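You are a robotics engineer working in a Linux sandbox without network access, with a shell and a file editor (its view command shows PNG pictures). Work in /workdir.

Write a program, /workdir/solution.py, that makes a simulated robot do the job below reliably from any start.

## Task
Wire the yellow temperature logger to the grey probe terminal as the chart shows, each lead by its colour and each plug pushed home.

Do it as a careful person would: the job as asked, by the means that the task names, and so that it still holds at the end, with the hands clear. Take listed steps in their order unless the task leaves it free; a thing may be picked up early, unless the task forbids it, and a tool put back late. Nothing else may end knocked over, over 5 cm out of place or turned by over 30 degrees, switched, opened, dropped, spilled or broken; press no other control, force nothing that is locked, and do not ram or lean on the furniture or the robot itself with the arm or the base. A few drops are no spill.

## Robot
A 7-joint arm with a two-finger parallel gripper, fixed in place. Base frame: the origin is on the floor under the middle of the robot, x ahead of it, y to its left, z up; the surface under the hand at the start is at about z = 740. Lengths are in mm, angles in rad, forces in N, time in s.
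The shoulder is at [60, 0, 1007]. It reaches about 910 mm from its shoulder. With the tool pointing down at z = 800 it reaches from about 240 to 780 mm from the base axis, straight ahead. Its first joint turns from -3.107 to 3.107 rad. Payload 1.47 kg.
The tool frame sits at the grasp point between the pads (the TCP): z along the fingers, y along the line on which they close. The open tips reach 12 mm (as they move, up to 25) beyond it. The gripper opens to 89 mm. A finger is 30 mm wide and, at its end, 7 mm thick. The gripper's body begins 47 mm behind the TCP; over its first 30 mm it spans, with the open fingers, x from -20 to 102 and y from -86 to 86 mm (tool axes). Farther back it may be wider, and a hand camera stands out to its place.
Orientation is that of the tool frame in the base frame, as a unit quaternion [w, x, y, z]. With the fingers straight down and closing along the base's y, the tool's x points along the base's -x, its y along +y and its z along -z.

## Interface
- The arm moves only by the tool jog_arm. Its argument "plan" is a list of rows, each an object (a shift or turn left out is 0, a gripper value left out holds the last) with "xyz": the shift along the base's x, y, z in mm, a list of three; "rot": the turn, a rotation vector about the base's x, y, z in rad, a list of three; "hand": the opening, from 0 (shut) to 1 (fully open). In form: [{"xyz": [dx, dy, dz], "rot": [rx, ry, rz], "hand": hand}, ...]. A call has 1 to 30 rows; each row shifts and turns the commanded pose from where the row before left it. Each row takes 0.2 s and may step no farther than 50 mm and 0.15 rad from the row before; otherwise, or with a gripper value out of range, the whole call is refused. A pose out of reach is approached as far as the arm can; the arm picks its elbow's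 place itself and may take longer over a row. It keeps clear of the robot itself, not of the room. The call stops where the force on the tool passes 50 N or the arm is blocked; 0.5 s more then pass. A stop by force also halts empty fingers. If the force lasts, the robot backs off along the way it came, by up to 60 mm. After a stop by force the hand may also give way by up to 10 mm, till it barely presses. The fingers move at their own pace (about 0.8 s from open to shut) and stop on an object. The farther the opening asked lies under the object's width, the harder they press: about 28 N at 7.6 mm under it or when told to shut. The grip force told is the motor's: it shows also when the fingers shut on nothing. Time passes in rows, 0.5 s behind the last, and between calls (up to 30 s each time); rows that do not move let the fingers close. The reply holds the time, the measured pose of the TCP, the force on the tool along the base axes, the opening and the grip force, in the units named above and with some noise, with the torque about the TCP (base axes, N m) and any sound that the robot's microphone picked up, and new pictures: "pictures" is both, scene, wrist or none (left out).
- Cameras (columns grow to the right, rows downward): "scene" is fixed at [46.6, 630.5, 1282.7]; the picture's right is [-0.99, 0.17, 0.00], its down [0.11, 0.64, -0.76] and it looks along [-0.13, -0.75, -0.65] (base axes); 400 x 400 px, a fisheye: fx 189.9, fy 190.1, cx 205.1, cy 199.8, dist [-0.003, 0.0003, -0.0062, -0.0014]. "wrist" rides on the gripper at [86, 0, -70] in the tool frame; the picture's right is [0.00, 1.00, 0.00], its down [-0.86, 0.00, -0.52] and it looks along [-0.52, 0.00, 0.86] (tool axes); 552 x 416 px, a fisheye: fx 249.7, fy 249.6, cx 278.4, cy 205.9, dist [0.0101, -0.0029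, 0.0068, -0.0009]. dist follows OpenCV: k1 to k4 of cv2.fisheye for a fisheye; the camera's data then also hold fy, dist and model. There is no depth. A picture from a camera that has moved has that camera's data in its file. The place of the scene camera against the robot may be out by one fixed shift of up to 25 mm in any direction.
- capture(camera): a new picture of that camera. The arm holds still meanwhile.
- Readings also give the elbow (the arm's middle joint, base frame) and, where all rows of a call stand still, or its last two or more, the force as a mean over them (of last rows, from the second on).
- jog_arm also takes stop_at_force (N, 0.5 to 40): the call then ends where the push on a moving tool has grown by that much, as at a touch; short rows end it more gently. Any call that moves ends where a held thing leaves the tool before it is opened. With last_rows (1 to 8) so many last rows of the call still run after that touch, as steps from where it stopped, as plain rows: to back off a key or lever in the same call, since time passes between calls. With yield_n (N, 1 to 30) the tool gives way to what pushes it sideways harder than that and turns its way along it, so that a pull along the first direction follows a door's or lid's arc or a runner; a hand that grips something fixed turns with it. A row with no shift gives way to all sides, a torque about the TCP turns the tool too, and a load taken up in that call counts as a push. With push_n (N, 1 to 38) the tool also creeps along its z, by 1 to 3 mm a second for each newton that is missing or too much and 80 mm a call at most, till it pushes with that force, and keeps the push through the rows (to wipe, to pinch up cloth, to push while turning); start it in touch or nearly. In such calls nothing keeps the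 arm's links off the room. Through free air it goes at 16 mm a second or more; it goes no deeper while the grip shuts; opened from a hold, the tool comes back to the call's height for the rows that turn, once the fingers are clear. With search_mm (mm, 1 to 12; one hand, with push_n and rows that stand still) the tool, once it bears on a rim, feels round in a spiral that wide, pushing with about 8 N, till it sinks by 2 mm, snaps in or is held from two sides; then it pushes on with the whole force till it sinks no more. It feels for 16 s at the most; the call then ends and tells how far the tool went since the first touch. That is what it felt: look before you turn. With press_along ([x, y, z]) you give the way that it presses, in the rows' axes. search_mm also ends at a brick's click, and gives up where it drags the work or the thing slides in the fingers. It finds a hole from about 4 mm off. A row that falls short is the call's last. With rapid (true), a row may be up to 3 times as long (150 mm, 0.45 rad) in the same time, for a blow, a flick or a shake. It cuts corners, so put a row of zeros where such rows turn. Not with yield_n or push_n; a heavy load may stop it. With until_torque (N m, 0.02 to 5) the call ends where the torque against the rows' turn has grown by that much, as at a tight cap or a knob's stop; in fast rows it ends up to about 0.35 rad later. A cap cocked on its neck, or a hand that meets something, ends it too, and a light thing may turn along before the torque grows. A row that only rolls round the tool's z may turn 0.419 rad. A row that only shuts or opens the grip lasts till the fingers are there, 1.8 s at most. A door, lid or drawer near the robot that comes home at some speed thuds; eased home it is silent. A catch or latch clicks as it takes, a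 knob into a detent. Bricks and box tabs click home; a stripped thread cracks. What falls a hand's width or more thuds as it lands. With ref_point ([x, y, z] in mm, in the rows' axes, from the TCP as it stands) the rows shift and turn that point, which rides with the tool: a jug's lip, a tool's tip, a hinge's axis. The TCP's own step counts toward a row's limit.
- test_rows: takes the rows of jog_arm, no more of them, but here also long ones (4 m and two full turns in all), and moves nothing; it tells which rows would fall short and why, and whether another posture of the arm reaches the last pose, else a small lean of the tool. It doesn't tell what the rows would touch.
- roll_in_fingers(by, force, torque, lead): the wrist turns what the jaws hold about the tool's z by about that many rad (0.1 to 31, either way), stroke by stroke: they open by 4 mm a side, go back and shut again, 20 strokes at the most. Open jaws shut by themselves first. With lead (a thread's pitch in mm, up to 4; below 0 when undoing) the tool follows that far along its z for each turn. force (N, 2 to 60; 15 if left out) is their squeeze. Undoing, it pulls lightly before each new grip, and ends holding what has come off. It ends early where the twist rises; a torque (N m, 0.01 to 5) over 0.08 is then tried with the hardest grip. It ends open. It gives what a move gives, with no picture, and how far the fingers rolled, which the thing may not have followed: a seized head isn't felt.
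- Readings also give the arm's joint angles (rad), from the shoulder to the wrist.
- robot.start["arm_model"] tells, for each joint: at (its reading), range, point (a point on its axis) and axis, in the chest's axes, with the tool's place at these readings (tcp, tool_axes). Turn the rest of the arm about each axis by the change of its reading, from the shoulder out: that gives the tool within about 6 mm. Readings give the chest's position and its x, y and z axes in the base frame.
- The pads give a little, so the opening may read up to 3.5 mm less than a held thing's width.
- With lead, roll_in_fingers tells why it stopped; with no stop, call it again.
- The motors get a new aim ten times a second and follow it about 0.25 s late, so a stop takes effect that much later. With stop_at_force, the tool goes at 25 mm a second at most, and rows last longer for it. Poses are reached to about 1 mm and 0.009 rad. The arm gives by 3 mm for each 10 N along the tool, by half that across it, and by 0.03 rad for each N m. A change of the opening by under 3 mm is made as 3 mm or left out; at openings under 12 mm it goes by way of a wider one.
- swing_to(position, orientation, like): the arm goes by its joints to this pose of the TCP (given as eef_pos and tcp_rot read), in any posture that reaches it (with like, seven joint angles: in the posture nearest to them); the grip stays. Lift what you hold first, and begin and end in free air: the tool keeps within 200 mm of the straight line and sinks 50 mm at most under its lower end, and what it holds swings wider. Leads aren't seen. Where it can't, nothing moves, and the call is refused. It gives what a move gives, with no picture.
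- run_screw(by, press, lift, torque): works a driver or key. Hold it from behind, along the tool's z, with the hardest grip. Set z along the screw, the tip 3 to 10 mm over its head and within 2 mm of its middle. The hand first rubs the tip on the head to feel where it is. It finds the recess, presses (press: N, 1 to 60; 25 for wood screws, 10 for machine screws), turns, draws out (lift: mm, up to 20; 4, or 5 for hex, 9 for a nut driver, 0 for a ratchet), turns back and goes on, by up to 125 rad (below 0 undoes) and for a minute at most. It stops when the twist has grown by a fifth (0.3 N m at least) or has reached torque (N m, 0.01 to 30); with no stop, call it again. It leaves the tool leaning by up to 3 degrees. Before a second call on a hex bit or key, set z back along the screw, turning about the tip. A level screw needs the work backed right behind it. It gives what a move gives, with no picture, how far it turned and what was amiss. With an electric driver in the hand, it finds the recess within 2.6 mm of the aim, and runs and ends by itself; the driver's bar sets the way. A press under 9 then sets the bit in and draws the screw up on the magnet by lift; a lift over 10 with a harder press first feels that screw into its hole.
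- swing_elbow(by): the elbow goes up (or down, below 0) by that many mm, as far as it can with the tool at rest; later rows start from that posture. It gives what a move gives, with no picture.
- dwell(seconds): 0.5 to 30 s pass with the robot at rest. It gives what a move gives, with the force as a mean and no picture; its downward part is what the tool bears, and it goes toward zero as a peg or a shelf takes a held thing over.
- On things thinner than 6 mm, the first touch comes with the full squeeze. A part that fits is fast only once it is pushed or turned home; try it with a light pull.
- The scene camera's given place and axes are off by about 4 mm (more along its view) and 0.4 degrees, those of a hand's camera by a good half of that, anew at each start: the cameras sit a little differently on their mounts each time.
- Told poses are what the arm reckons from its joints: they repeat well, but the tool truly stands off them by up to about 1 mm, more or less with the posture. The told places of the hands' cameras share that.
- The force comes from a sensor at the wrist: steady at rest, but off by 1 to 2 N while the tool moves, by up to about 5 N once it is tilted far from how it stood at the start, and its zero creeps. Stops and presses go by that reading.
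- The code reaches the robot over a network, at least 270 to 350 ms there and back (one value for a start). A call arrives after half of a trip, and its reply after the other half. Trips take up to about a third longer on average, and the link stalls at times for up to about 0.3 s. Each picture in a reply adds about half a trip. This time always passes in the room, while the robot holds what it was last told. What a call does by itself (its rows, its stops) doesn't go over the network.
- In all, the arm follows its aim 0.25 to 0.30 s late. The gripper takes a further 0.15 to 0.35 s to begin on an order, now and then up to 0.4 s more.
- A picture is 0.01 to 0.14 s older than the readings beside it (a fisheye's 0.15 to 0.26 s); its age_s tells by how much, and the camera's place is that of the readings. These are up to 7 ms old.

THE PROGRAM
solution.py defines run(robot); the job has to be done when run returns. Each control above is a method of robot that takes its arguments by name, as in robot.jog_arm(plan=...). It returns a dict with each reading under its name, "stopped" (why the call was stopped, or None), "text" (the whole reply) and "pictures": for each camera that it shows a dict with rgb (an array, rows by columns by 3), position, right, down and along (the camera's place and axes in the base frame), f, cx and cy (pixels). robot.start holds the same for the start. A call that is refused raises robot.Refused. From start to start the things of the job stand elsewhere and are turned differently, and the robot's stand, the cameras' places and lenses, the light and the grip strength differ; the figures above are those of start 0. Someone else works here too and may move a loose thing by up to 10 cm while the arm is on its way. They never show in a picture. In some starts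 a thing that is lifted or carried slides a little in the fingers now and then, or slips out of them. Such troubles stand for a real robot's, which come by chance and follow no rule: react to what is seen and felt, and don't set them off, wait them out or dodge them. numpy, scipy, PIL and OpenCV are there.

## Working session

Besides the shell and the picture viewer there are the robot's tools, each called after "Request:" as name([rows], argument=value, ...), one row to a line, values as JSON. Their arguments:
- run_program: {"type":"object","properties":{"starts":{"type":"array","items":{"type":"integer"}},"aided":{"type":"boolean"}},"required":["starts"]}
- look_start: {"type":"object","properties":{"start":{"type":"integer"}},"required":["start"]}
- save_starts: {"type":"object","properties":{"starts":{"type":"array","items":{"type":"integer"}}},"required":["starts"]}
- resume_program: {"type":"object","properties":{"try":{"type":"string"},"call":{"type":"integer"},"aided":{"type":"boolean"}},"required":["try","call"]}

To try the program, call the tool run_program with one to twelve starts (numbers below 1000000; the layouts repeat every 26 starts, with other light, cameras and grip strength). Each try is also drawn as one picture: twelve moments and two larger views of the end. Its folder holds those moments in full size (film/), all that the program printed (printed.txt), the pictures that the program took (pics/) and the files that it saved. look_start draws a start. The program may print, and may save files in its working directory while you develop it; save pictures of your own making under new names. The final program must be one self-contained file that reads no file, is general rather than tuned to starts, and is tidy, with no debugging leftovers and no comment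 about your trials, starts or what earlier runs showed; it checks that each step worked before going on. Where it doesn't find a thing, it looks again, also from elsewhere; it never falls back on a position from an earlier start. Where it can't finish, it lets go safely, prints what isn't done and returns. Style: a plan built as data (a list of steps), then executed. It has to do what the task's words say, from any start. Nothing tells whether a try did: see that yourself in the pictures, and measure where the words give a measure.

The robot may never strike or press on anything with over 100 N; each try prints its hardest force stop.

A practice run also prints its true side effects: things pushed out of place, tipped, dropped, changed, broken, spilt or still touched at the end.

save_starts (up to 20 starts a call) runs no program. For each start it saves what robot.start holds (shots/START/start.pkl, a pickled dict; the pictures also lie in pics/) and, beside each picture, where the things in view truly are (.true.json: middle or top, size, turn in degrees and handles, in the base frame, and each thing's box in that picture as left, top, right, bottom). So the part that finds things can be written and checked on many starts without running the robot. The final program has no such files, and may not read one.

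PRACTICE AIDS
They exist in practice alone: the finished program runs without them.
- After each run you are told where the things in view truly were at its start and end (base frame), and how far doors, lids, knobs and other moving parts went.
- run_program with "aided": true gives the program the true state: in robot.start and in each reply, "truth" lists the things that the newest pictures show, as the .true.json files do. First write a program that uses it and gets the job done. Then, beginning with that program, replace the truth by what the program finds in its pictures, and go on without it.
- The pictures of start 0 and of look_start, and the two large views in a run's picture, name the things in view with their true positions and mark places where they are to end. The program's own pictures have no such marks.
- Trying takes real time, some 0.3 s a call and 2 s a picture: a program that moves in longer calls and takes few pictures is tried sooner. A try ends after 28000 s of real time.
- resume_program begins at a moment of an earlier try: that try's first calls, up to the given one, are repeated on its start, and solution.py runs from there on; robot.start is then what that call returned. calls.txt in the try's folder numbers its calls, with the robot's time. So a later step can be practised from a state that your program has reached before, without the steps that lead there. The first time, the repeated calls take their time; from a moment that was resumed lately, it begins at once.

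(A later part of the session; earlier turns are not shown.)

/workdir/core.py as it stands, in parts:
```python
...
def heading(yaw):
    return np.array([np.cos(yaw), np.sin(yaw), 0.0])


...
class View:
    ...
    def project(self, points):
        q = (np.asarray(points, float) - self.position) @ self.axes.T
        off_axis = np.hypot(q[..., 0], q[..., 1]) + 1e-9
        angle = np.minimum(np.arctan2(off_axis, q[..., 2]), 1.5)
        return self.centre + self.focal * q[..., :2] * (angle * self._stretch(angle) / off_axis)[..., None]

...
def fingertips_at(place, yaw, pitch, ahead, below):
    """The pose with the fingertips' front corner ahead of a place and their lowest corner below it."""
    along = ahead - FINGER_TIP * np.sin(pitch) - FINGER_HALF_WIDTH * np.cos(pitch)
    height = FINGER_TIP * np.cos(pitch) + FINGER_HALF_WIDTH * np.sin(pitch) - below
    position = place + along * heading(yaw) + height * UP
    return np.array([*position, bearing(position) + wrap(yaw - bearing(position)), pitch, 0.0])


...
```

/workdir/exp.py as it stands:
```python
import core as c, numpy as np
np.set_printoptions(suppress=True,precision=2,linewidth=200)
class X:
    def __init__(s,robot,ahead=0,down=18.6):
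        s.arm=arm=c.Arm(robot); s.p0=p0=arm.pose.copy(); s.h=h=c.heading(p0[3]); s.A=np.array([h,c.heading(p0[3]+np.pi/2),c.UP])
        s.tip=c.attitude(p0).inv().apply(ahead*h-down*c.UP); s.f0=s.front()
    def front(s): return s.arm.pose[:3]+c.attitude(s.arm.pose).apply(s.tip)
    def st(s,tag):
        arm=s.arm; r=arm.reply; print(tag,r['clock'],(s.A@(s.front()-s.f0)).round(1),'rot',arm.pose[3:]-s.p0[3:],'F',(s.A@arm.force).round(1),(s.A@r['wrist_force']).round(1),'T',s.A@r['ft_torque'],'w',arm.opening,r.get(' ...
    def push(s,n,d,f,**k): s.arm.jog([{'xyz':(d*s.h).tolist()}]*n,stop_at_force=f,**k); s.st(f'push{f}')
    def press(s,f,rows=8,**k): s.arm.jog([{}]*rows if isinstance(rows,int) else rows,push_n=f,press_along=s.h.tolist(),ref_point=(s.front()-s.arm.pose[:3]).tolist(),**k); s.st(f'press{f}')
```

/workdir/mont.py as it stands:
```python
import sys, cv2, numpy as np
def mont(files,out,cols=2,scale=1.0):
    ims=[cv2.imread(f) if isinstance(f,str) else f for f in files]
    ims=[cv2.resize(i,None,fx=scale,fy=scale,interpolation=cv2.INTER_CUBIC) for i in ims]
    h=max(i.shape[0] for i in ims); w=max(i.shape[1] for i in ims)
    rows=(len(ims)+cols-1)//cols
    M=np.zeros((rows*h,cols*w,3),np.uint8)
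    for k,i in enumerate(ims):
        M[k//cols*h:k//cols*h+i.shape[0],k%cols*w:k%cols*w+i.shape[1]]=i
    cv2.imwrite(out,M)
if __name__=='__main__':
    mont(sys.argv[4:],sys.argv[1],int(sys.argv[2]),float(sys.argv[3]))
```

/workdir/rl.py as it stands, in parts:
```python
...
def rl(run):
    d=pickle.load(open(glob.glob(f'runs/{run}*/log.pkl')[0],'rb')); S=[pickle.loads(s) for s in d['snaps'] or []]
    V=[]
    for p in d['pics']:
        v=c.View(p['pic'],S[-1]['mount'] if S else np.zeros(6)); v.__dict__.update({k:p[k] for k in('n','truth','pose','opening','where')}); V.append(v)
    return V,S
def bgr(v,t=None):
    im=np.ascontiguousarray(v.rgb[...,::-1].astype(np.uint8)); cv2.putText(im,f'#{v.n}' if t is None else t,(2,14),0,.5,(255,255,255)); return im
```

```bash
cd /workdir && cat src/60_job.py; cat dev.py; cat solution.py
```

```text
# ---------------------------------------------------------------- the job

LOOK_HEIGHT, CARRY_HEIGHT = 135.0, 75.0

# Places to look at, to the right of and in front of the logger's middle.
SURVEY = [(-190, 60), (0, 95), (190, 95), (390, 90)]
WIDER_SURVEY = [(-200, -30), (-150, 220), (100, 220), (350, 220), (470, 20)]


class Job:
    """The steps of the plan. Each raises Trouble unless it has seen or felt that it worked."""

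    def __init__(self, robot):
        self.arm = Arm(robot)
        self.scene = Scene()
        self.views = []
        self.side = np.sign(self.arm.pose[3] - bearing(self.arm.pose))
        self.start_view = View(robot.start["pictures"]["wrist"])
        self.setbacks = []

    # ------------------------------------------------------------ looking

    def look_back(self, position, lean, toward):
        """A picture with the camera on the robot's side of the hand, which looks outward."""
        around = np.clip(self.side * (toward - bearing(position)) + np.pi, 2.0, 2.45)
        self.arm.go(leaning(position, bearing(position) + self.side * around, lean, toward))
        self.views.append(self.arm.look())
        return self.views[-1]

    def look_down(self, place, yaw):
        """A picture from over a place on the table, painted into the map."""
        arm, scene = self.arm, self.scene
        yaw = bearing(place) + np.clip(wrap(yaw - bearing(place)), -2.6, 2.6)
        poses = []
        for pitch in (np.clip((radius(place) - 340) / 400, 0.0, 0.3), 0.0, 0.5):
            position = np.append(place[:2], scene.table.z + LOOK_HEIGHT) - (55 + 65 * pitch) * heading(yaw)
            pose = np.array([*position, yaw, pitch, 0.0])
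            too_far = scene.overreach(np.concatenate(hand_solids(pose, FULL_OPENING))) + 25
            poses.append(shifted(pose, -max(too_far, 0) * scene.boxes["terminal"].right))
        arm.swing(next(filter(reachable, poses), poses[0]))
        if arm.opening < FULL_OPENING - 3:
            arm.grip(FULL_OPENING)
        view = arm.look()
        scene.table.paint(view, hand_solids(arm.pose, arm.opening) + scene.solids())
        return view

    def survey(self, spots):
        table = self.scene.table
        places = [table.point(*spot) for spot in spots]
        if np.linalg.norm(places[0] - self.arm.pose[:3]) > np.linalg.norm(places[-1] - self.arm.pose[:3]):
            places.reverse()
        return [self.look_down(place, table.frame.yaw) for place in places]

    def fit_boxes(self):
        """Place the sockets and the camera's mount by all pictures so far."""
        boxes = self.scene.boxes
        for window in (14, 5, 3):
            sightings = [(view, name, index, sight_socket(view, boxes[name], index, window))
                         for view in self.views for name in boxes for index in range(6)]
            sightings = [sighting for sighting in sightings if sighting[3] is not None]
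            if len({sighting[1:3] for sighting in sightings}) < 12:
                raise Trouble("not all twelve sockets were seen")
            mount, error = adjust(boxes, sightings)
            for view in self.views:
                view.remount(mount)
        if error > 0.6:
            raise Trouble("the pictures disagree about the sockets")
        self.arm.mount = mount

    # ------------------------------------------------------------ steps

    def find_logger(self, attempt):
        near = None if attempt else spot_logger(self.start_view)
        for turn in (0.0, -0.7, 0.7, -1.4, 1.4):
            if near is None:
                near = spot_logger(self.look_back(SHOULDER + 380 * heading(turn) + 40 * UP, 0.1, turn))
        if near is None:
            raise Trouble("nothing yellow is in view")
        for short, z in ((230, 960), (150, 900)):
            view = self.look_back(np.append(near[:2], z) - short * heading(bearing(near)), 0.25, bearing(near))
            near = spot_logger(view)
            if near is None:
                break
            logger = find_socket_row(view, near, yellow=True)
            if logger is not None:
                self.scene.boxes["logger"] = logger
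                return
        raise Trouble("the logger's sockets were not found")

    def find_terminal(self, attempt):
        boxes = self.scene.boxes
        logger, front, above = boxes["logger"], 70 + 25 * attempt, 115 + 10 * attempt
        self.views = self.views[-1:]
        self.look_back(logger.world(0, front, above), 0.35, logger.yaw)
        view = self.look_back(logger.world(270, front, above), 0.35, logger.yaw)
        terminal = find_socket_row(view, logger.world(300, 0), yellow=False)
        if terminal is None:
            raise Trouble("the terminal's sockets were not found")
        boxes["terminal"] = terminal
        self.fit_boxes()

    def read_wiring(self, attempt):
        logger, terminal = self.scene.boxes["logger"], self.scene.boxes["terminal"]
        clearing = logger.world(120, 190, 200)
        if attempt:
            self.arm.go(np.array([*clearing, self.arm.pose[3], 0, 0]))
        view = self.look_back(logger.world((200, 130, 250)[attempt % 3], 10, 285), 0.55, logger.yaw)
        self.arm.go(np.array([*clearing, self.arm.pose[3], 0, 0]))
        self.arm.swing(np.array([*clearing, logger.yaw, 0, 0]))
        colours, words, _ = read_chart(view, logger, terminal)
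        self.arm.swing(np.array([*terminal.world(-15 * attempt, 60, 95), terminal.yaw, 0.3, 0]))
        sockets, likeness = match_words(words, read_labels(self.arm.look(), terminal))
        if np.any(likeness.argmax(axis=1) != sockets) or likeness[range(6), sockets].min() < 0.45:
            raise Trouble("the chart's words do not match the terminal's labels")
        self.scene.ends = [End(colour, box, int(index)) for channel, (colour, socket) in enumerate(zip(colours, sockets))
                           for box, index in (("logger", channel), ("terminal", socket))]

    def map_table(self, attempt):
        logger = self.scene.boxes["logger"]
        self.scene.table = table = Table(logger, logger.middle[2] - SOCKET_HEIGHT)
        self.views += self.survey(SURVEY)
        self.fit_boxes()
        room = table.room_without()
        spots = [table.point(right, front) for right in range(-100, 400, 10) for front in range(130, 260, 10)]
        spot = spots[np.argmax(table.read(room, np.array(spots)))]
        pose = fingertips_at(spot, logger.yaw, 0.0, FINGER_HALF_WIDTH, 0.0)
        self.arm.go(shifted(pose, 90 * UP), opening=2 * PLUG_RADIUS)
        self.arm.go(shifted(pose, 12 * UP), step=20)
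        touched = not self.arm.move(shifted(pose, -8 * UP), step=0.8, stop_at_force=2.5)
        height = self.arm.pose[2] - FINGER_TIP
        self.rise()
        if not touched or abs(height - table.z) > 7:
            raise Trouble("the table was not felt where it should be")
        table.z = height
        table.forget()

    def wire_one_end(self, attempt):
        """Put one more plug into its socket, first drawing plugs clear by their cords where need be."""
        for _ in range(6):
            grasp = self.choose_grasp()
            try:
                if grasp.end is None:
                    self.tug(grasp)
                    continue
                self.pick(grasp)
                self.carry(grasp)
                self.insert(grasp)
                return
            except Trouble:
                self.setbacks.append(grasp.pose)
                self.set_down(grasp)
                raise
            finally:
                self.rise()
                self.scene.table.forget()
        raise Trouble("no plug came free")

    def inspect(self, attempt):
        for box in self.scene.boxes.values():
            for right in (-60, 60):
                self.look_down(box.world(right, 60), box.yaw)

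    # ------------------------------------------------------------ choosing

    def choose_grasp(self):
        """The best grasp, confirmed by a picture from straight above it."""
        scene = self.scene
        colours = sorted({end.colour for end in scene.open_ends()})
        plugs = {}
        for spots in (SURVEY, WIDER_SURVEY):
            if sum(map(len, plugs.values())) < len(scene.open_ends()):
                self.survey(spots)
                plugs = {colour: scene.free_plugs(colour) for colour in colours}
        grasps = {colour: scene.grasps(found) for colour, found in plugs.items()}
        looked = []
        for _ in range(10):
            grasp = min(itertools.chain(*grasps.values()), key=self.price, default=None)
            if grasp is None:
                raise Trouble("no loose plug is in reach")
            if any(np.linalg.norm((grasp.pose - pose)[:2]) < 30 and colour == grasp.plug.colour for pose, colour in looked):
                return grasp
            colour = grasp.plug.colour
            looked.append((grasp.pose, colour))
            self.look_down(grasp.pose[:3] + 4 * heading(grasp.pose[3]), grasp.pose[3])
            grasps[colour] = scene.grasps(scene.free_plugs(colour))
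        raise Trouble("no plug stands up to a closer look")

    def price(self, grasp):
        """A grasp's cost, raised for each time that one like it has failed."""
        return grasp.cost + 150 * sum(np.linalg.norm((grasp.pose - pose)[:2]) < 12 for pose in self.setbacks)

    # ------------------------------------------------------------ handling

    def rise(self):
        height = self.scene.table.z + LOOK_HEIGHT - self.arm.pose[2]
        if height > 5:
            self.arm.move(shifted(self.arm.pose, min(height, 25) * UP), shifted(self.arm.pose, height * UP), step=25)

    def lower_onto(self, grasp, beyond, leeway):
        """Set the open fingers down at a grasp; they may meet something up to `leeway` above it."""
        arm = self.arm
        arm.go(np.array([*grasp.pose[:2], arm.pose[2], *grasp.pose[3:]]), opening=grasp.opening)
        arm.go(shifted(grasp.pose, 55 * UP), step=20)
        if not arm.move(shifted(grasp.pose, 7 * UP), step=4, stop_at_force=4):
            raise Trouble("the fingers came down on something")
        if not arm.move(shifted(grasp.pose, -beyond * UP), step=1, stop_at_force=2.5):
            if arm.pose[2] > grasp.pose[2] + leeway:
                raise Trouble("the fingers came down on a cord")
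            arm.move(shifted(arm.pose, 0.6 * UP))

    def pick(self, grasp):
        self.lower_onto(grasp, 0.0, 2.5)
        self.arm.grip(0.0)
        if abs(self.arm.opening - 2 * PLUG_RADIUS) > 2.5:
            raise Trouble(f"the fingers closed to {self.arm.opening} mm, not on a plug alone")

    def tug(self, grasp):
        arm = self.arm
        self.lower_onto(grasp, 3.0, 2.5)
        arm.grip(0.0)
        if not 1 < arm.opening < 4 * CORD_RADIUS:
            raise Trouble(f"the fingers closed to {arm.opening} mm, not on a cord")
        arm.move(shifted(arm.pose, 20 * UP), grasp.drag_to, step=5, stop_at_force=5)
        arm.grip(20.0)

    def carry(self, grasp):
        """Draw the plug out backward, lift it and bring it in front of its socket."""
        arm, logger = self.arm, self.scene.boxes["logger"]
        lifted = shifted(arm.pose, 6 * UP)
        drawn = shifted(lifted, -20 * heading(grasp.pose[3]))
        raised = shifted(drawn, (CARRY_HEIGHT - PLUG_RADIUS - 6) * UP)
        outside = shifted(raised, -max(80 - logger.local(raised[:3])[1], 0) * logger.inward)
        staging = shifted(self.scene.seat(grasp.end, grasp.pose[4], 45), (CARRY_HEIGHT - SOCKET_HEIGHT) * UP)
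        arm.go(lifted, drawn, raised, outside, staging, step=20, turn=0.12, stop_at_force=8)
        if arm.opening < 2 * PLUG_RADIUS - 2.5:
            raise Trouble("the plug slipped out")
        self.check_hold(grasp, arm.look())

    def check_hold(self, grasp, view):
        pass

    def insert(self, grasp):
        arm, scene, end = self.arm, self.scene, grasp.end
        pitch, inward = grasp.pose[4], scene.boxes[end.box].inward

        def gap():
            return (scene.seat(end, arm.pose[4], 0) - arm.pose)[:3] @ inward

        arm.sounds = ""
        arm.go(scene.seat(end, pitch, PIN + 12), step=5, stop_at_force=8)
        for offset in (0, 3, -3):
            arm.move(shifted(scene.seat(end, pitch, PIN + 5), offset * UP), step=3, stop_at_force=8)
            arm.push(inward, 25, 10)
            if gap() > PIN - 3:
                arm.jog([{}, {}], push_n=9, press_along=inward.tolist(), search_mm=5,
                        ref_point=(scene.socket(end) - arm.pose[:3]).tolist())
                arm.push(inward, 12, 3)
            if gap() < PIN - 3:
                break
        else:
            raise Trouble("the pin did not find the socket")
        end.plugged = True
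        for force in (22, 32):
            if "snap" not in arm.sounds:
                arm.push(inward, force + 8, force)
        width = arm.opening
        arm.grip(width + 8)
        if "snap" not in arm.sounds:
            self.push_from_behind(end, width)
        end.home = "snap" in arm.sounds

    def push_from_behind(self, end, width):
        """Press a started plug home with the fingers forked over its boot."""
        arm, box, socket = self.arm, self.scene.boxes[end.box], self.scene.socket(end)
        poses = [fingertips_at(socket, box.yaw, pitch, -PLUG_BODY - 13, 5 + 2 * FINGER_HALF_WIDTH * np.sin(pitch))
                 for pitch in PITCHES]
        pose = next((pose for pose in poses if reachable(shifted(pose, 18 * box.inward))), poses[-1])
        arm.go(pose, step=8, turn=0.08)
        arm.go(pose, opening=0.62 * width)
        arm.grip(0.62 * width)
        for force in (30, 40):
            if "snap" not in arm.sounds:
                arm.push(box.inward, force + 10, force)
        arm.move(pose, step=4)
        arm.grip(width + 8)

    def set_down(self, grasp):
        """Lay a plug that has been lifted on a clear spot, and open the fingers."""
        arm = self.arm
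        if grasp.end and arm.reply["grip_force"] > 10 and arm.opening > 2 and arm.pose[2] > grasp.pose[2] + 10:
            rest = self.scene.resting_pose(grasp)
            clear = shifted(arm.pose, -25 * heading(arm.pose[3]))
            above = shifted(rest, (CARRY_HEIGHT - PLUG_RADIUS) * UP)
            if not arm.move(clear, np.array([*clear[:2], above[2], *clear[3:]]), above, step=10, stop_at_force=8):
                rest = np.array([*arm.pose[:2], rest[2], *arm.pose[3:]])
            arm.move(shifted(rest, 2 * UP), step=4, stop_at_force=3)
        arm.grip(max(grasp.opening, arm.opening + 6))


def run(robot):
    job = Job(robot)
    plan = [("find the logger", job.find_logger, 3),
            ("find the probe terminal", job.find_terminal, 3),
            ("read the chart", job.read_wiring, 3),
            ("map the table", job.map_table, 2),
            *[(f"plug in end {number} of 12", job.wire_one_end, 6) for number in range(1, 13)],
            ("inspect the wiring", job.inspect, 4)]
    for name, step, attempts in plan:
        for attempt in range(attempts):
            try:
                step(attempt)
                break
            except (Trouble, robot.Refused) as trouble:
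                print(f"{name}: {trouble}")
        else:
            print(f"Not done: {name}")
            break
"""Development wrapper: logs calls and maps to files."""
import sys; sys.path.insert(0,'/workdir')
import core as c, dbg, numpy as np, cv2, pickle, time, traceback, functools
np.set_printoptions(suppress=True,precision=1,linewidth=250)
LOG=None; N=[0]; STATE={}; T0=time.time()
def log(*a):
    global LOG
    if LOG is None: LOG=open('log.txt','w')
    print(*a,file=LOG,flush=True)
MAXT=1200; MAXTROUBLE=6
class Abort(BaseException): pass
class Spy:
    def __init__(s,r): s.r=r; s.start=r.start; s.Refused=r.Refused; s.n=0; s.pics=[]; s.truth=None
    def swing_to(s,**k):
        try: return s.said(s.r.swing_to(**k),'swing',{})
        except s.Refused as e: log('   REFUSED swing',e); raise
    def jog_arm(s,plan,**k): return s.said(s.r.jog_arm(plan=plan,**k),len(plan),k)
    def said(s,r,rows,k):
        s.n+=1; s.last=r
        j=STATE.get('job'); b=j and j.scene.boxes.get('logger')
        loc=b.local(r['eef_pos']) if b else np.array(r['eef_pos'])
        extra=' '.join(f'{a}={np.round(v,1)}' for a,v in k.items() if a not in('press_along','ref_point'))
        log(f'   #{s.n} t={r["clock"]:.0f} rows={rows} {extra} -> {loc} w={r["grip_width"]} el={(np.array(r["elbow"])-c.SHOULDER)@c.heading(c.bearing(r["eef_pos"])+np.pi/2):.0f} F={np.array(r.get("mean force",r["wrist_force"]))}',('HEARD '+str(r['heard'])) if 'heard' in r else '',('STOP '+str(r['stopped'])[:70]) if r['stopped'] else '',r.get('the tool went since the first touch',''))
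        return r
    def capture(s,camera):
        r=s.r.capture(camera=camera); s.n+=1; s.truth=r.get('truth'); j=STATE['job']
        s.pics.append(dict(n=s.n,pic=r['pictures'][camera],truth=s.truth,pose=j.arm.pose.copy(),opening=j.arm.opening,where=STATE.get('where')))
        log(f'   #{s.n} picture {len(s.pics)-1}')
        return r
def wrapm(name,after=None):
    f=getattr(c.Job,name,None)
    if f is None: return
    @functools.wraps(f)
    def g(self,*a,**k):
        STATE['job']=self; old=STATE.get('where'); STATE['where']=name
        log(f'{name} real={time.time()-T0:.0f}',*[desc(self,x) for x in a])
        if name=='choose_grasp' and (STATE['spy'].last['clock']>MAXT or STATE.get('troubles',0)>=MAXTROUBLE): raise Abort()
        try: r=f(self,*a,**k)
        except c.Trouble as e:
            if name=='wire_one_end': STATE['troubles']=STATE.get('troubles',0)+1
            else: log(f'!! {name}: {e}')
            raise
        finally: STATE['where']=old
        if after: after(self,r,*a)
        return r
    setattr(c.Job,name,g)
def desc(job,x):
    if isinstance(x,c.Grasp):
        l=job.scene.boxes['logger']
        return f'[{x.plug.colour} at {l.local(x.pose[:3])[:2]} yaw {c.wrap(x.pose[3]-l.yaw):.2f} pitch {x.pose[4]} open {x.opening:.1f} clutter {x.clutter:.0f} score {x.plug.score:.2f} cost {x.cost:.0f} -> '+(f'{x.end.box}{x.end.index}]' if x.end else f'tug {l.local(x.drag_to[:3])[:2]}]')
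    return x if isinstance(x,(int,float,c.End)) else ''
def drawmap(job,g):
    tb=job.scene.table; im=dbg.draw(tb,[p for k in {e.colour for e in job.scene.open_ends()} for p in job.scene.free_plugs(k)] if STATE.get('slow') else [g.plug])
    for s in c.hand_solids(g.pose,g.opening)[:2]:
        cv2.polylines(im,[cv2.convexHull(np.array([dbg.cell(tb,p) for p in s],np.int32))],True,(0,255,255),1)
    if g.drag_to is not None: cv2.arrowedLine(im,dbg.cell(tb,g.pose[:3]),dbg.cell(tb,g.drag_to[:3]),(0,255,255),1)
    cv2.putText(im,f'{N[0]} #{STATE["spy"].n} {desc(job,g)}',(10,60),0,.5,(255,255,255)); cv2.imwrite(f'map{N[0]:02d}.png',im[40:540]); N[0]+=1
    STATE.setdefault('snaps',[]).append(pickle.dumps(dict(n=STATE['spy'].n,boxes=job.scene.boxes,ends=job.scene.ends,z=tb.z,frame=tb.frame,mount=job.arm.mount,grasp=g,npics=len(STATE['spy'].pics))))
    tr=STATE['spy'].truth
    if tr and g.end:
        t=min([t for t in tr if 'plug' in t['name']],key=lambda t:np.linalg.norm(np.array(t['centre'])-g.plug.place),default=None)
        if t: d=g.plug.place-t['centre']; log('   truth',t['name'],'along %.1f across %.1f z %.1f yaw %.1f tilt %s'%(d@c.heading(g.plug.yaw)+2.5,d@c.heading(g.plug.yaw+np.pi/2),d[2],(np.degrees(g.plug.yaw)-t['yaw'])%180-90,t.get('tilt')),'table',round(tb.z-t['foot_top_z'][0],1))
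def held(job,r,g,v):
    tr=STATE['spy'].truth
    if tr:
        p=job.arm.pose; ex=p[:3]-(c.fingertips_at(np.zeros(3),p[3],g.pose[4],c.GRIP_AHEAD,c.GRIP_BELOW)[:3])
        t=min([t for t in tr if 'plug' in t['name']],key=lambda t:np.linalg.norm(np.array(t['centre'])-ex),default=None)
        if t: d=t['centre']-ex; log('   held',t['name'],'along %.1f across %.1f z %.1f yaw %.1f tilt %s'%(d@c.heading(p[3])-2.5,d@c.heading(p[3]+np.pi/2),d[2],(t['yaw']-np.degrees(p[3]))%180-90,t.get('tilt')))
for n in 'find_logger find_terminal read_wiring map_table wire_one_end pick tug carry insert push_from_behind set_down inspect'.split(): wrapm(n)
wrapm('choose_grasp',drawmap); wrapm('check_hold',held)
def run(robot,body=None):
    spy=STATE['spy']=Spy(robot)
    try: (body or c.run)(spy)
    except Abort: print('ABORTED')
    except Exception: log(traceback.format_exc()); print(traceback.format_exc()[-600:])
    j=STATE['job']
    print('HOME',sum(e.home for e in j.scene.ends),'of',sum(e.plugged for e in j.scene.ends),'sim',round(spy.last['clock']),'real',round(time.time()-T0),'calls',spy.n,'maps',N[0])
    pickle.dump(dict(pics=spy.pics,snaps=STATE.get('snaps')),open('log.pkl','wb'))
import sys; sys.path.insert(0,'/workdir')
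from exp import *
def run(robot):
    x=X(robot,15,20)
    x.push(20,1,5)
    for f in (10,18,24,28,32,35,38,38):
        x.press(f,10,yield_n=1)
        if x.arm.sounds: break
    x.push(6,1,1)
    x.arm.move(x.p0); x.st('back')
```

```bash
cd /workdir && cat exp.py sm.py mm.py rl.py dbg.py build.py ed.py; ls runs | tail -20; ls runs/020_start137
```

```text
import core as c, numpy as np
np.set_printoptions(suppress=True,precision=2,linewidth=200)
class X:
    def __init__(s,robot,ahead=0,down=18.6):
        s.arm=arm=c.Arm(robot); s.p0=p0=arm.pose.copy(); s.h=h=c.heading(p0[3]); s.A=np.array([h,c.heading(p0[3]+np.pi/2),c.UP])
        s.tip=c.attitude(p0).inv().apply(ahead*h-down*c.UP); s.f0=s.front()
    def front(s): return s.arm.pose[:3]+c.attitude(s.arm.pose).apply(s.tip)
    def st(s,tag):
        arm=s.arm; r=arm.reply; print(tag,r['clock'],(s.A@(s.front()-s.f0)).round(1),'rot',arm.pose[3:]-s.p0[3:],'F',(s.A@arm.force).round(1),(s.A@r['wrist_force']).round(1),'T',s.A@r['ft_torque'],'w',arm.opening,r.get('heard',''),str(r['stopped'])[:30])
    def push(s,n,d,f,**k): s.arm.jog([{'xyz':(d*s.h).tolist()}]*n,stop_at_force=f,**k); s.st(f'push{f}')
    def press(s,f,rows=8,**k): s.arm.jog([{}]*rows if isinstance(rows,int) else rows,push_n=f,press_along=s.h.tolist(),ref_point=(s.front()-s.arm.pose[:3]).tolist(),**k); s.st(f'press{f}')
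import sys,re,glob
for run in sys.argv[1:]:
  for f in sorted(glob.glob(f'runs/{run}*/log.txt')):
    print('==',f.split('/')[1]); line=''; k=-1; where=None; t=0; looks=0
    for l in open(f):
        m=re.match(r'(\w+) real=\d+ ?(.*)',l)
        if m:
            where=m[1]
            if where=='choose_grasp': looks=0
            if where in('pick','tug'):
                if line: print(line)
                k+=1; g=re.match(r'\[(\w+) at \[(.*?)\] yaw (\S+) pitch (\S+) open \S+ clutter (\S+) score (\S+) cost (\S+) -> (.*)\]',m[2])
                at=','.join('%.0f'%float(x) for x in g[2].split())
                line=f'{k} #{n} t{t} L{looks} {g[1]} {at} y{g[3]} p{g[4]} c{g[5]} s{g[6]} '+re.sub(r'\.\d*','',g[8]).replace('terminal','T').replace('logger','L').replace('  ',' ')
            if where=='push_from_behind': line+=' FORK'
        elif l.startswith('!!'): line+=' !'+l.split(': ',1)[1][:45].strip()
        elif (m:=re.match(r'\s+#(\d+) (t=(\d+))?',l)):
            n=m[1]
            if m[3]: t=m[3]
            else: looks+=1
            if 'search_mm' in l: line+=' SEARCH'
            if 'HEARD' in l: line+=' '+l.split('HEARD')[1].split()[0]+'@'+((re.search(r'(?:stop_at_force|push_n)=(\d+)',l) or [0,where])[1])
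    print(line)
import sys,glob,cv2
from mont import mont
d=glob.glob(f'runs/{sys.argv[1]}*')[0]
idx=eval('['+sys.argv[2]+']'); x0,x1=(int(a)+420 for a in (sys.argv[3:5] or (-300,560)))
ims=[]
for i in idx:
    im=cv2.imread(f'{d}/map{i:02d}.png')[90:480,x0:x1].copy(); cv2.putText(im,str(i),(2,16),0,.6,(255,255,255),2); ims.append(im)
mont(ims,'v/a.png',max(1,1750//(x1-x0)))
from tl import *
import core as c, dbg
np.set_printoptions(suppress=True,precision=1,linewidth=200)
def rl(run):
    d=pickle.load(open(glob.glob(f'runs/{run}*/log.pkl')[0],'rb')); S=[pickle.loads(s) for s in d['snaps'] or []]
    V=[]
    for p in d['pics']:
        v=c.View(p['pic'],S[-1]['mount'] if S else np.zeros(6)); v.__dict__.update({k:p[k] for k in('n','truth','pose','opening','where')}); V.append(v)
    return V,S
def bgr(v,t=None):
    im=np.ascontiguousarray(v.rgb[...,::-1].astype(np.uint8)); cv2.putText(im,f'#{v.n}' if t is None else t,(2,14),0,.5,(255,255,255)); return im
import numpy as np, cv2
import core as c
COL=np.array([(255,90,0),(255,255,255),(0,200,0),(0,0,255),(0,150,255),(0,0,0)],float)
def cell(tb,p):
    p=np.asarray(p); l=tb.frame.local(np.append(p[:2],0)); return (int(round(l[0]-tb.LEFT)),int(round(l[1]-tb.BACK)))
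def draw(tb,plugs=()):
    im=np.where(tb.bare[...,None]>0.5,140.,90.)*np.array([1,1,1.]); im[tb.bare<.5]=(140,70,140)
    for s,k in zip(tb.shares,COL): im=im*(1-s[...,None])+s[...,None]*k
    im=im.astype(np.uint8).copy()
    for p in plugs:
        a=cell(tb,p.place); cv2.line(im,a,cell(tb,p.place+30*c.heading(p.yaw)),(255,255,0),1); cv2.circle(im,a,2,(255,0,255),-1)
        cv2.putText(im,'%d'%(p.score*100),(a[0]+8,a[1]),0,.4,(0,255,255))
        if p.cord is not None:
            for q in p.cord[::2]: cv2.circle(im,cell(tb,q),1,(255,0,255),-1)
    return im
import glob
open('/workdir/core.py','w').write(''.join(open(f).read() for f in sorted(glob.glob('/workdir/src/*.py'))).rstrip()+'\n')
def sub(f,a,b):
    f='/workdir/'+f; s=open(f).read(); assert s.count(a)==1,(f,a,s.count(a)); open(f,'w').write(s.replace(a,b))
def between(f,a,b,new):
    f='/workdir/'+f; s=open(f).read(); i=s.index(a); j=s.index(b,i) if b else len(s); open(f,'w').write(s[:i]+new+s[j:])
016_start129
017_start104
017_start109
017_start112
017_start113
018_start113
019_start112
020_start130
020_start131
020_start132
020_start133
020_start134
020_start135
020_start136
020_start137
020_start138
020_start139
020_start140
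020_start141
021_start137
calls.txt
film
film.png
log.pkl
log.txt
map00.png
map01.png
map02.png
map03.png
map04.png
map05.png
map06.png
map07.png
map08.png
map09.png
map10.png
map11.png
map12.png
pics
printed.txt
solution.py
```

View /workdir/start0/pics/000_scene.png

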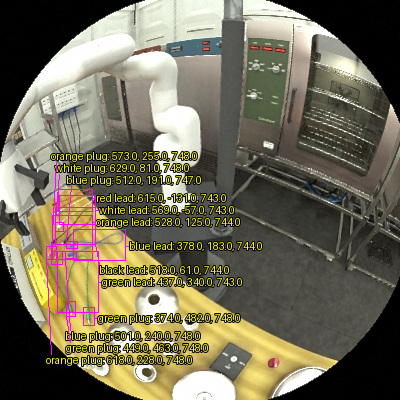

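```bash
cd /workdir && python3 sm.py 020_start137 020_start139 020_start141 && python3 mm.py 020_start137 "0,2,4,6,8,10,11,12" -300 560
```

```text
== 020_start137
0 #35 t64 L5 orange -44,57 y-0.38 p0.38 c0 s1.30 L4 FORK
1 #67 t142 L5 orange -9,38 y0.31 p0.38 c0 s1.32 T5 snap@22
2 #92 t213 L5 blue 142,93 y-0.05 p0.2 c0 s1.23 T1 FORK
3 #124 t291 L5 blue 84,112 y0.33 p0.0 c0 s1.12 tug [107 178]
4 #144 t334 L5 blue 70,118 y0.69 p0.0 c0 s1.31 L0 snap@22
5 #170 t395 L6 green -255,-41 y0.24 p0.38 c0 s1.29 L2 snap@32
6 #196 t467 L5 green -186,45 y0.80 p0.0 c0 s1.29 T3 snap@22
7 #221 t540 L5 white 340,189 y-0.28 p0.0 c0 s1.32 T0 snap@22
8 #255 t619 L10 white 309,132 y-1.39 p0.0 c0 s1.33 L1 snap@22
9 #290 t703 L10 red 489,148 y-0.96 p0.2 c0 s1.31 T4 FORK
10 #332 t797 L10 red 458,102 y-0.66 p0.0 c0 s1.31 L3 snap@22
11 #367 t880 L10 black 242,136 y0.01 p0.0 c0 s0.95 tug [242 205]
12 #397 t938 L10 black 260,133 y-0.07 p0.0 c0 s1.27 L5 FORK !no loose plug is in reach !no loose plug is in reach !no loose plug is in reach !no loose plug is in reach !no loose plug is in reach !no loose plug is in reach
== 020_start139
0 #35 t64 L5 blue 60,37 y-0.30 p0.38 c0 s1.32 T1 FORK
1 #67 t145 L5 blue 13,81 y0.05 p0.2 c9 s1.32 L0 snap@22
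2 #91 t201 L5 orange -91,102 y-0.56 p0.2 c0 s1.33 L4 FORK
3 #123 t278 L5 orange 1,52 y0.19 p0.38 c0 s1.32 T5 FORK
4 #158 t367 L6 white 336,129 y-0.08 p0.0 c0 s1.27 tug [357 195]
5 #178 t408 L5 white 355,137 y0.08 p0.0 c0 s1.32 T0 snap@22
6 #202 t467 L5 white 310,107 y-0.69 p0.0 c0 s1.33 L1 snap@22
7 #227 t534 L5 black 230,160 y-0.08 p0.0 c0 s1.27 T2 snap@22
8 #251 t591 L5 black 176,166 y1.03 p0.0 c0 s1.24 L5 snap@32
9 #276 t650 L5 green -164,83 y0.13 p0.2 c0 s1.30 L2 snap@32
10 #301 t710 L5 green -121,93 y1.02 p0.0 c0 s1.30 T3 snap@32
11 #327 t782 L5 red 524,20 y0.44 p0.0 c0 s1.31 T4 snap@32
12 #352 t846 L5 red 350,140 y-0.21 p0.0 c0 s0.97 tug [329 238]
13 #375 t890 L6 red 309,151 y0.60 p0.0 c0 s1.13 tug [365 233]
14 #396 t932 L5 red 286,173 y1.02 p0.0 c0 s1.32 L3 snap@22
== 020_start141
0 #37 t65 L6 red 283,53 y-0.08 p0.38 c0 s1.32 L3 snap@22
1 #72 t145 L10 red 274,98 y-0.41 p0.2 c0 s1.30 tug [246 162]
2 #102 t203 L10 red 308,94 y-1.03 p0.0 c0 s1.32 T4 snap@32
3 #129 t264 L6 black 192,42 y-0.06 p0.38 c0 s1.23 L5 FORK
4 #161 t340 L5 black 238,38 y-0.16 p0.38 c0 s1.16 T2 FORK
5 #193 t414 L5 orange -41,69 y0.36 p0.38 c0 s1.32 L4 snap@22
6 #217 t469 L5 orange 83,152 y0.70 p0.0 c5 s1.31 tug [ 16 274]
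7 #240 t517 L6 blue 64,136 y-0.08 p0.0 c0 s1.29 tug [ 58 206]
8 #260 t558 L5 orange 36,225 y0.16 p0.0 c0 s1.08 tug [-85 295]
9 #291 t618 L10 green -212,41 y-0.20 p0.2 c0 s1.31 L2 snap@32
10 #326 t698 L10 green -135,52 y-0.01 p0.38 c0 s1.31 T3 snap@22
11 #351 t770 L5 orange -96,269 y-1.95 p0.0 c0 s1.27 tug [-188 231]
12 #372 t817 L5 orange -119,235 y-2.13 p0.0 c0 s1.32 T5 snap@22
13 #397 t891 L5 blue 24,227 y-0.65 p0.0 c0 s1.19 tug [ 34 296]
14 #419 t935 L6 blue 37,182 y-0.74 p0.0 c1 s1.32 L0 snap@22
15 #445 t998 L6 blue 77,252 y-1.41 p0.0 c1 s1.32 T1 snap@22 !no loose plug is in reach !no loose plug is in reach !no loose plug is in reach !no loose plug is in reach !no loose plug is in reach !no loose plug is in reach
```

View /workdir/v/a.png

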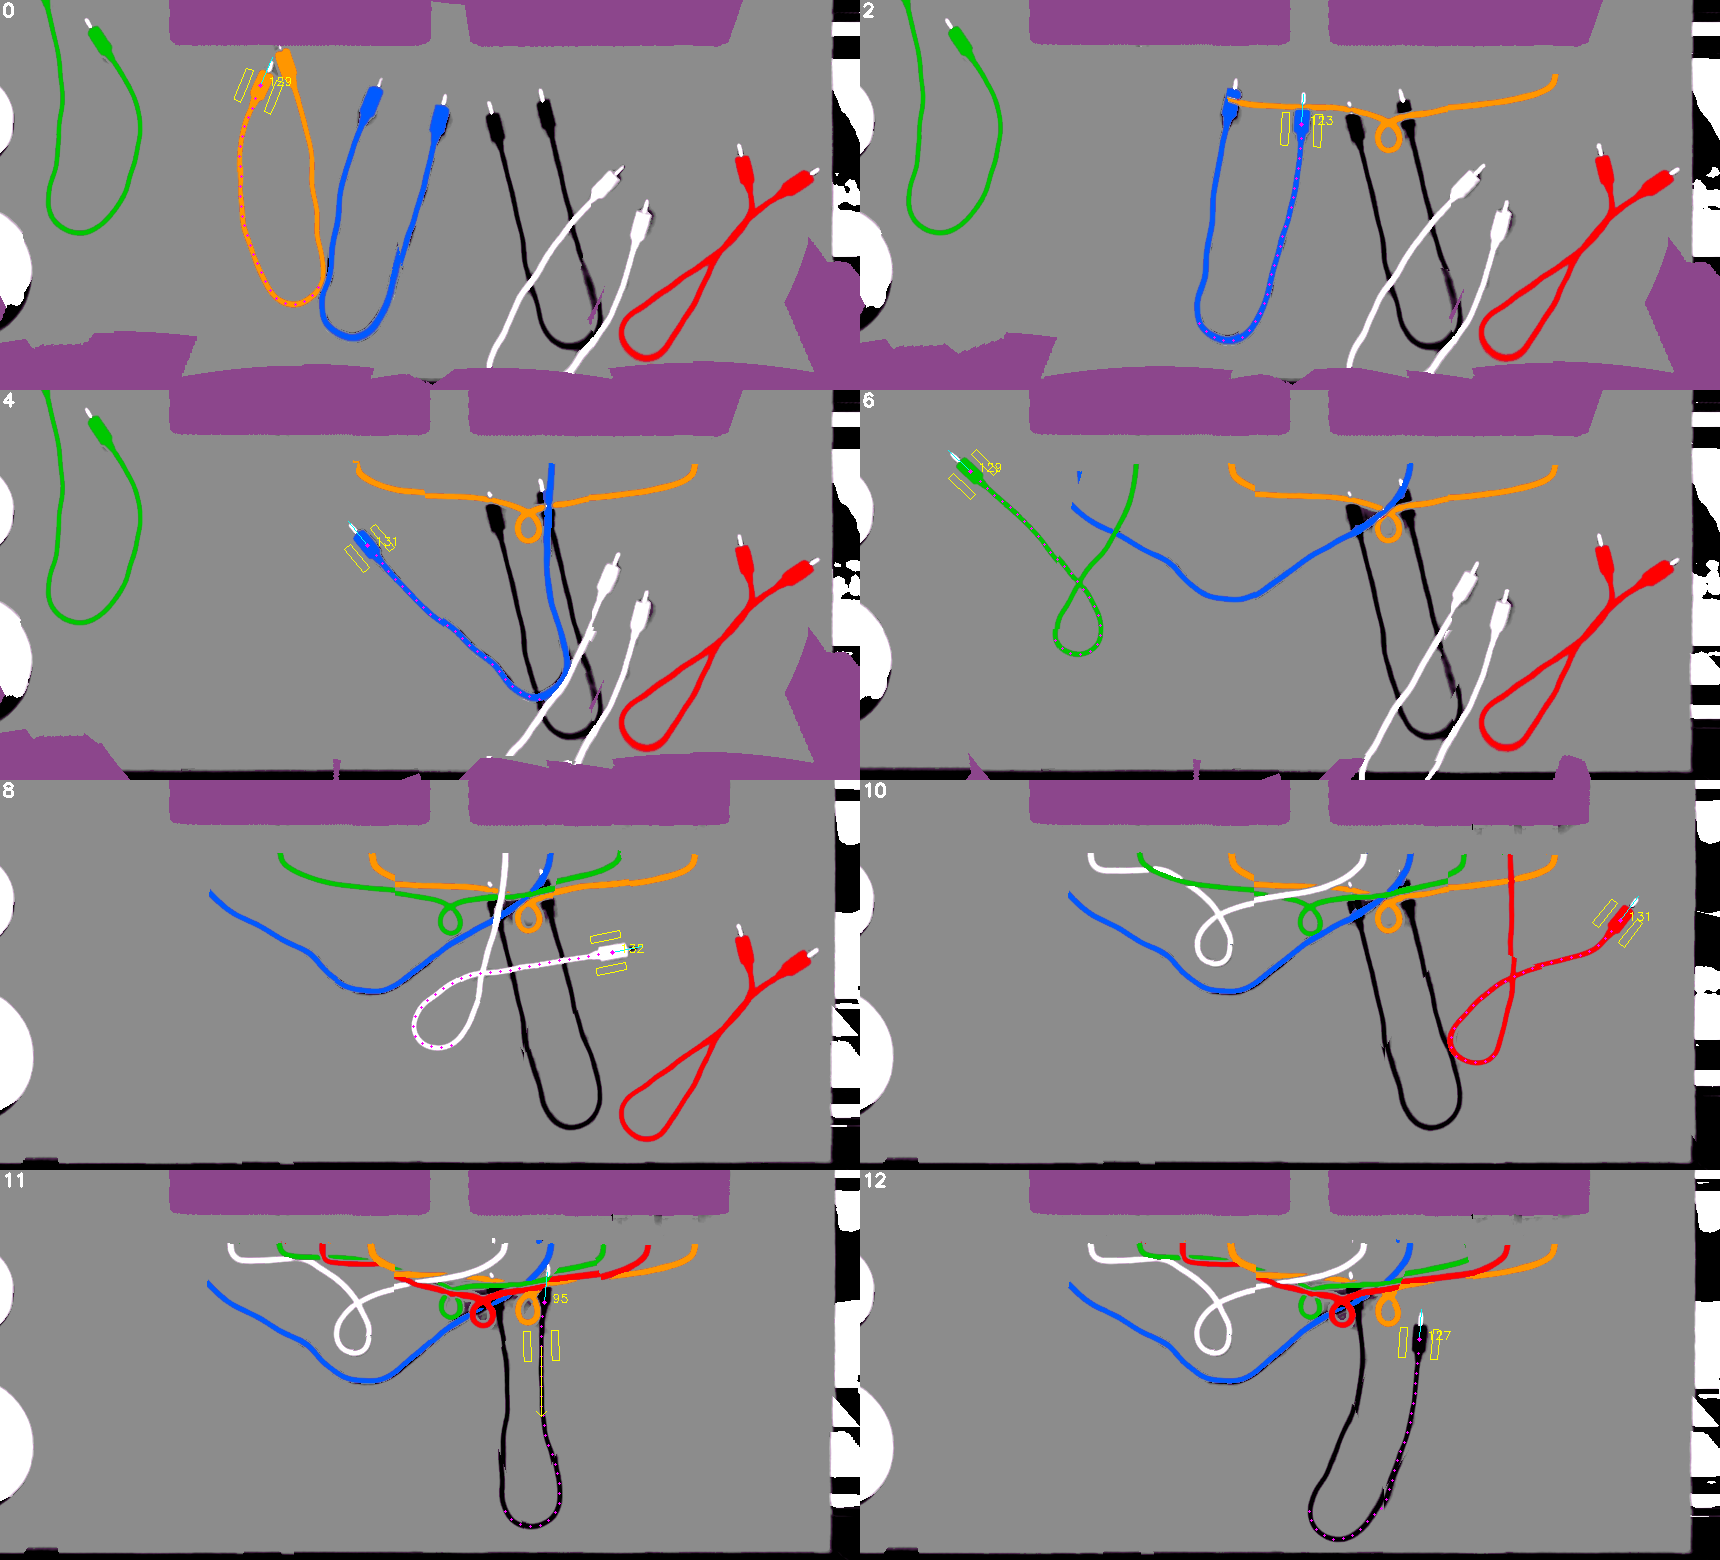

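```bash
cd /workdir && python3 - <<'E'
import re,glob,numpy as np
R=[]
for f in sorted(glob.glob('runs/020*/log.txt')):
    n=None;col=None
    for l in open(f):
        if (m:=re.match(r'\s+#(\d+) picture (\d+)',l)): n=m[1];p=m[2]
        if (m:=re.match(r'carry real=\d+ \[(\w+).*pitch (\S+)',l)): col=m[1];pit=m[2]
        if (m:=re.match(r'\s+held (\w+) plug along (\S+) across (\S+) z (\S+) yaw (\S+) tilt (\S+)',l)) and m[1]==col:
            v=[float(x) if x!='None' else 0 for x in m.groups()[1:]]; R.append(v)
            if abs(v[0])>2 or abs(v[1])>1.5 or abs(v[2])>1.5 or abs(v[3])>3 or abs(v[4]-90)>4 and v[4]>4: print(f[5:17],n,p,col,pit,v)
R=np.array(R); print(len(R),np.median(R,0),np.percentile(R,[5,95],axis=0))
E
grep -h "slipped\|closed to\|came down\|did not find" runs/020*/printed.txt | sed 's/.*: //' | sort | uniq -c
```

```text
020_start132 126 40 orange 0.0 [2.6, -0.5, -1.2, 0.3, 90.0]
020_start137 99 26 blue 0.2 [6.6, -0.2, -0.5, 0.3, 90.0]
020_start137 178 44 green 0.38 [2.6, 1.0, -0.6, 0.4, 90.0]
020_start138 274 79 red 0.2 [8.1, -0.3, -1.2, -0.2, 90.0]
020_start141 109 36 red 0.0 [-0.1, 0.7, 1.0, -1.1, 81.0]
020_start141 168 49 black 0.38 [-1.3, 0.5, -1.6, 0.2, 90.0]
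90 [ 0.3  -0.1  -0.15  0.   90.  ] [[-1.055 -1.055 -1.2   -0.8   89.   ]
 [ 1.955  0.8    0.9    0.6   91.   ]]
      4 the fingers came down on a cord
```

```bash
cd /workdir && python3 build.py && cat > t19.py <<'E'
from rl import *
from mont import mont
ims=[]
for run,ps in (('020_start137',[26,44]),('020_start138',[79]),('020_start141',[36,49])):
    V,S=rl(run)
    cs=[i for i,v in enumerate(V) if v.where=='carry']
    for p in ps+[cs[0],cs[-1]][:2 if len(ps)==2 else 2]:
        v=V[p]; im=bgr(v)
        pitch=min(c.PITCHES,key=lambda q:abs(q-v.pose[4]))
        ex=v.pose[:3]-c.fingertips_at(np.zeros(3),v.pose[3],pitch,c.GRIP_AHEAD,c.GRIP_BELOW)[:3]; h=c.heading(v.pose[3])
        m=v.project(ex).astype(int); im=cv2.resize(im[m[1]-80:m[1]+70,m[0]-55:m[0]+55],None,fx=3,fy=3,interpolation=cv2.INTER_CUBIC)
        for s in(-14,14,27.5): cv2.circle(im,((v.project(ex+s*h)-m+[55.5,80.5])*3).astype(int),2,(255,0,255),-1)
        cv2.putText(im,f'{run[-3:]} {p}',(2,14),0,.5,(255,255,0)); ims.append(im)
mont(ims,'v/a.png',6)
E
python3 t19.py; grep -A28 "#99 picture" runs/020_start137/log.txt | cut -c1-170; grep -A12 "#274 picture" runs/020_start138/log.txt | cut -c1-170
```

```text
   #99 picture 26
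check_hold real=303 [blue at [141.5  92.9] yaw -0.05 pitch 0.2 open 25.5 clutter 0 score 1.23 cost 85 -> terminal1] 
   held blue plug along 6.6 across -0.2 z -0.5 yaw 0.3 tilt 90
insert real=303 [blue at [141.5  92.9] yaw -0.05 pitch 0.2 open 25.5 clutter 0 score 1.23 cost 85 -> terminal1]
   #100 t=238 rows=9 stop_at_force=8 -> [242.5  47.3  22.5] w=14.0 el=53 F=[-0.7 -0.2  0. ]   
   #101 t=240 rows=4 stop_at_force=8 -> [240.9  41.8  22.2] w=14.0 el=53 F=[-0.6  0.   0.2]   
   #102 t=244 rows=25 stop_at_force=10 -> [241.1  32.4  21. ] w=14.0 el=56 F=[-0.4 -0.1 -1.4]  STOP stopped in row 16: the force on the tool changed by as much as was ask
   #103 t=247 rows=30 stop_at_force=22 -> [241.4  29.3  19.5] w=14.0 el=58 F=[-1.8  1.1  0.3]  STOP stopped in row 14: the force on the tool changed by as much as was ask
   #104 t=253 rows=30 stop_at_force=32 -> [241.6  16.8  15.6] w=14.0 el=61 F=[-4.   2.4  3.5]  STOP stopped in row 23: the force on the tool changed by as much as was ask
   #105 t=255 rows=3  -> [241.5  16.8  15.7] w=22.3 el=61 F=[-1.  -0.1  0.1]   
push_from_behind real=332 the blue plug in socket 2 of the terminal 14.0
   #106 t=257 rows=6  -> [241.9  55.5  20.1] w=22.3 el=59 F=[-0.5 -0.2  0.2]   
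   #107 t=258 rows=2  -> [242.   56.5  20. ] w=8.6 el=59 F=[-0.5 -0.1  0.2]   
   #108 t=260 rows=3  -> [242.   56.4  20. ] w=8.6 el=59 F=[-0.6 -0.   0.1]   
   #109 t=265 rows=30 stop_at_force=30 -> [241.7  43.7  18.3] w=8.6 el=62 F=[-2.8  2.   0.9]  STOP stopped in row 21: the force on the tool changed by as much as was ask 
   #110 t=268 rows=30 stop_at_force=40 -> [242.   42.7  17.3] w=8.6 el=62 F=[-4.4  4.   3. ]  STOP stopped in row 12: the force on the tool changed by as much as was ask 
   #111 t=270 rows=5  -> [241.7  54.3  20.6] w=8.6 el=59 F=[-0.5  0.2  0.1]   
   #112 t=272 rows=3  -> [241.7  54.2  20.7] w=22.0 el=59 F=[-0.6  0.2  0.1]   
   #113 t=273 rows=4  -> [241.7  54.9  92.6] w=22.0 el=43 F=[-0.5  0.   0.1]   
wire_one_end real=353 0
choose_grasp real=353
   #114 t=276 rows=swing  -> [391.1 164.3  92.5] w=22.0 el=4 F=[-0.6  0.   0.2]   
   #115 t=278 rows=3  -> [391.  164.   92.4] w=88.6 el=4 F=[-0.6  0.1  0.2]   
   #116 picture 27
   #117 t=281 rows=swing  -> [190.7 169.3  92.2] w=88.6 el=-53 F=[-0.7 -0.1  0.1]   
   #118 picture 28
   #119 t=284 rows=swing  -> [ -0.2 169.7  92.1] w=88.6 el=-1 F=[-0.8  0.   0. ]   
   #120 picture 29
   #121 t=287 rows=swing  -> [-188.   134.7   92.7] w=88.6 el=21 F=[-0.8  0.  -0.3]   
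   #274 picture 79
check_hold real=877 [red at [298.   95.1] yaw -0.04 pitch 0.2 open 21.5 clutter 3 score 1.14 cost -269 -> logger3] 
   held red plug along 8.1 across -0.3 z -1.2 yaw -0.2 tilt 90
insert real=877 [red at [298.   95.1] yaw -0.04 pitch 0.2 open 21.5 clutter 3 score 1.14 cost -269 -> logger3]
   #275 t=643 rows=9 stop_at_force=8 -> [19.7 47.5 21.9] w=14.3 el=-81 F=[-0.2  0.4  0. ]   
   #276 t=644 rows=4 stop_at_force=8 -> [19.5 41.2 21.9] w=14.3 el=-82 F=[-1.2  1.2 -0.1]   
   #277 t=648 rows=25 stop_at_force=10 -> [19.7 34.1 20.5] w=14.3 el=-83 F=[-0.7  2.  -1.6]  STOP stopped in row 14: the force on the tool changed by as much as was ask 
   #278 t=658 rows=2 push_n=9 search_mm=5 -> [19.3 29.7 21.5] w=14.3 el=-80 F=[-7.8 -0.2 -0.5] HEARD snap STOP stopped in row 2: it sank and bears again, or is held from 
   #279 t=659 rows=12 stop_at_force=3 -> [19.3 29.7 21.4] w=14.3 el=-80 F=[-1.1  1.  -0.2]  STOP stopped in row 3: the force on the tool changed by as much as was aske 
   #280 t=661 rows=3  -> [19.3 29.8 21.4] w=21.9 el=-80 F=[-0.6  1.  -0.1]   
   #281 t=663 rows=4  -> [19.3 30.  89.8] w=22.4 el=-60 F=[0.1 0.7 0.3]   
wire_one_end real=910 0
choose_grasp real=910
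```

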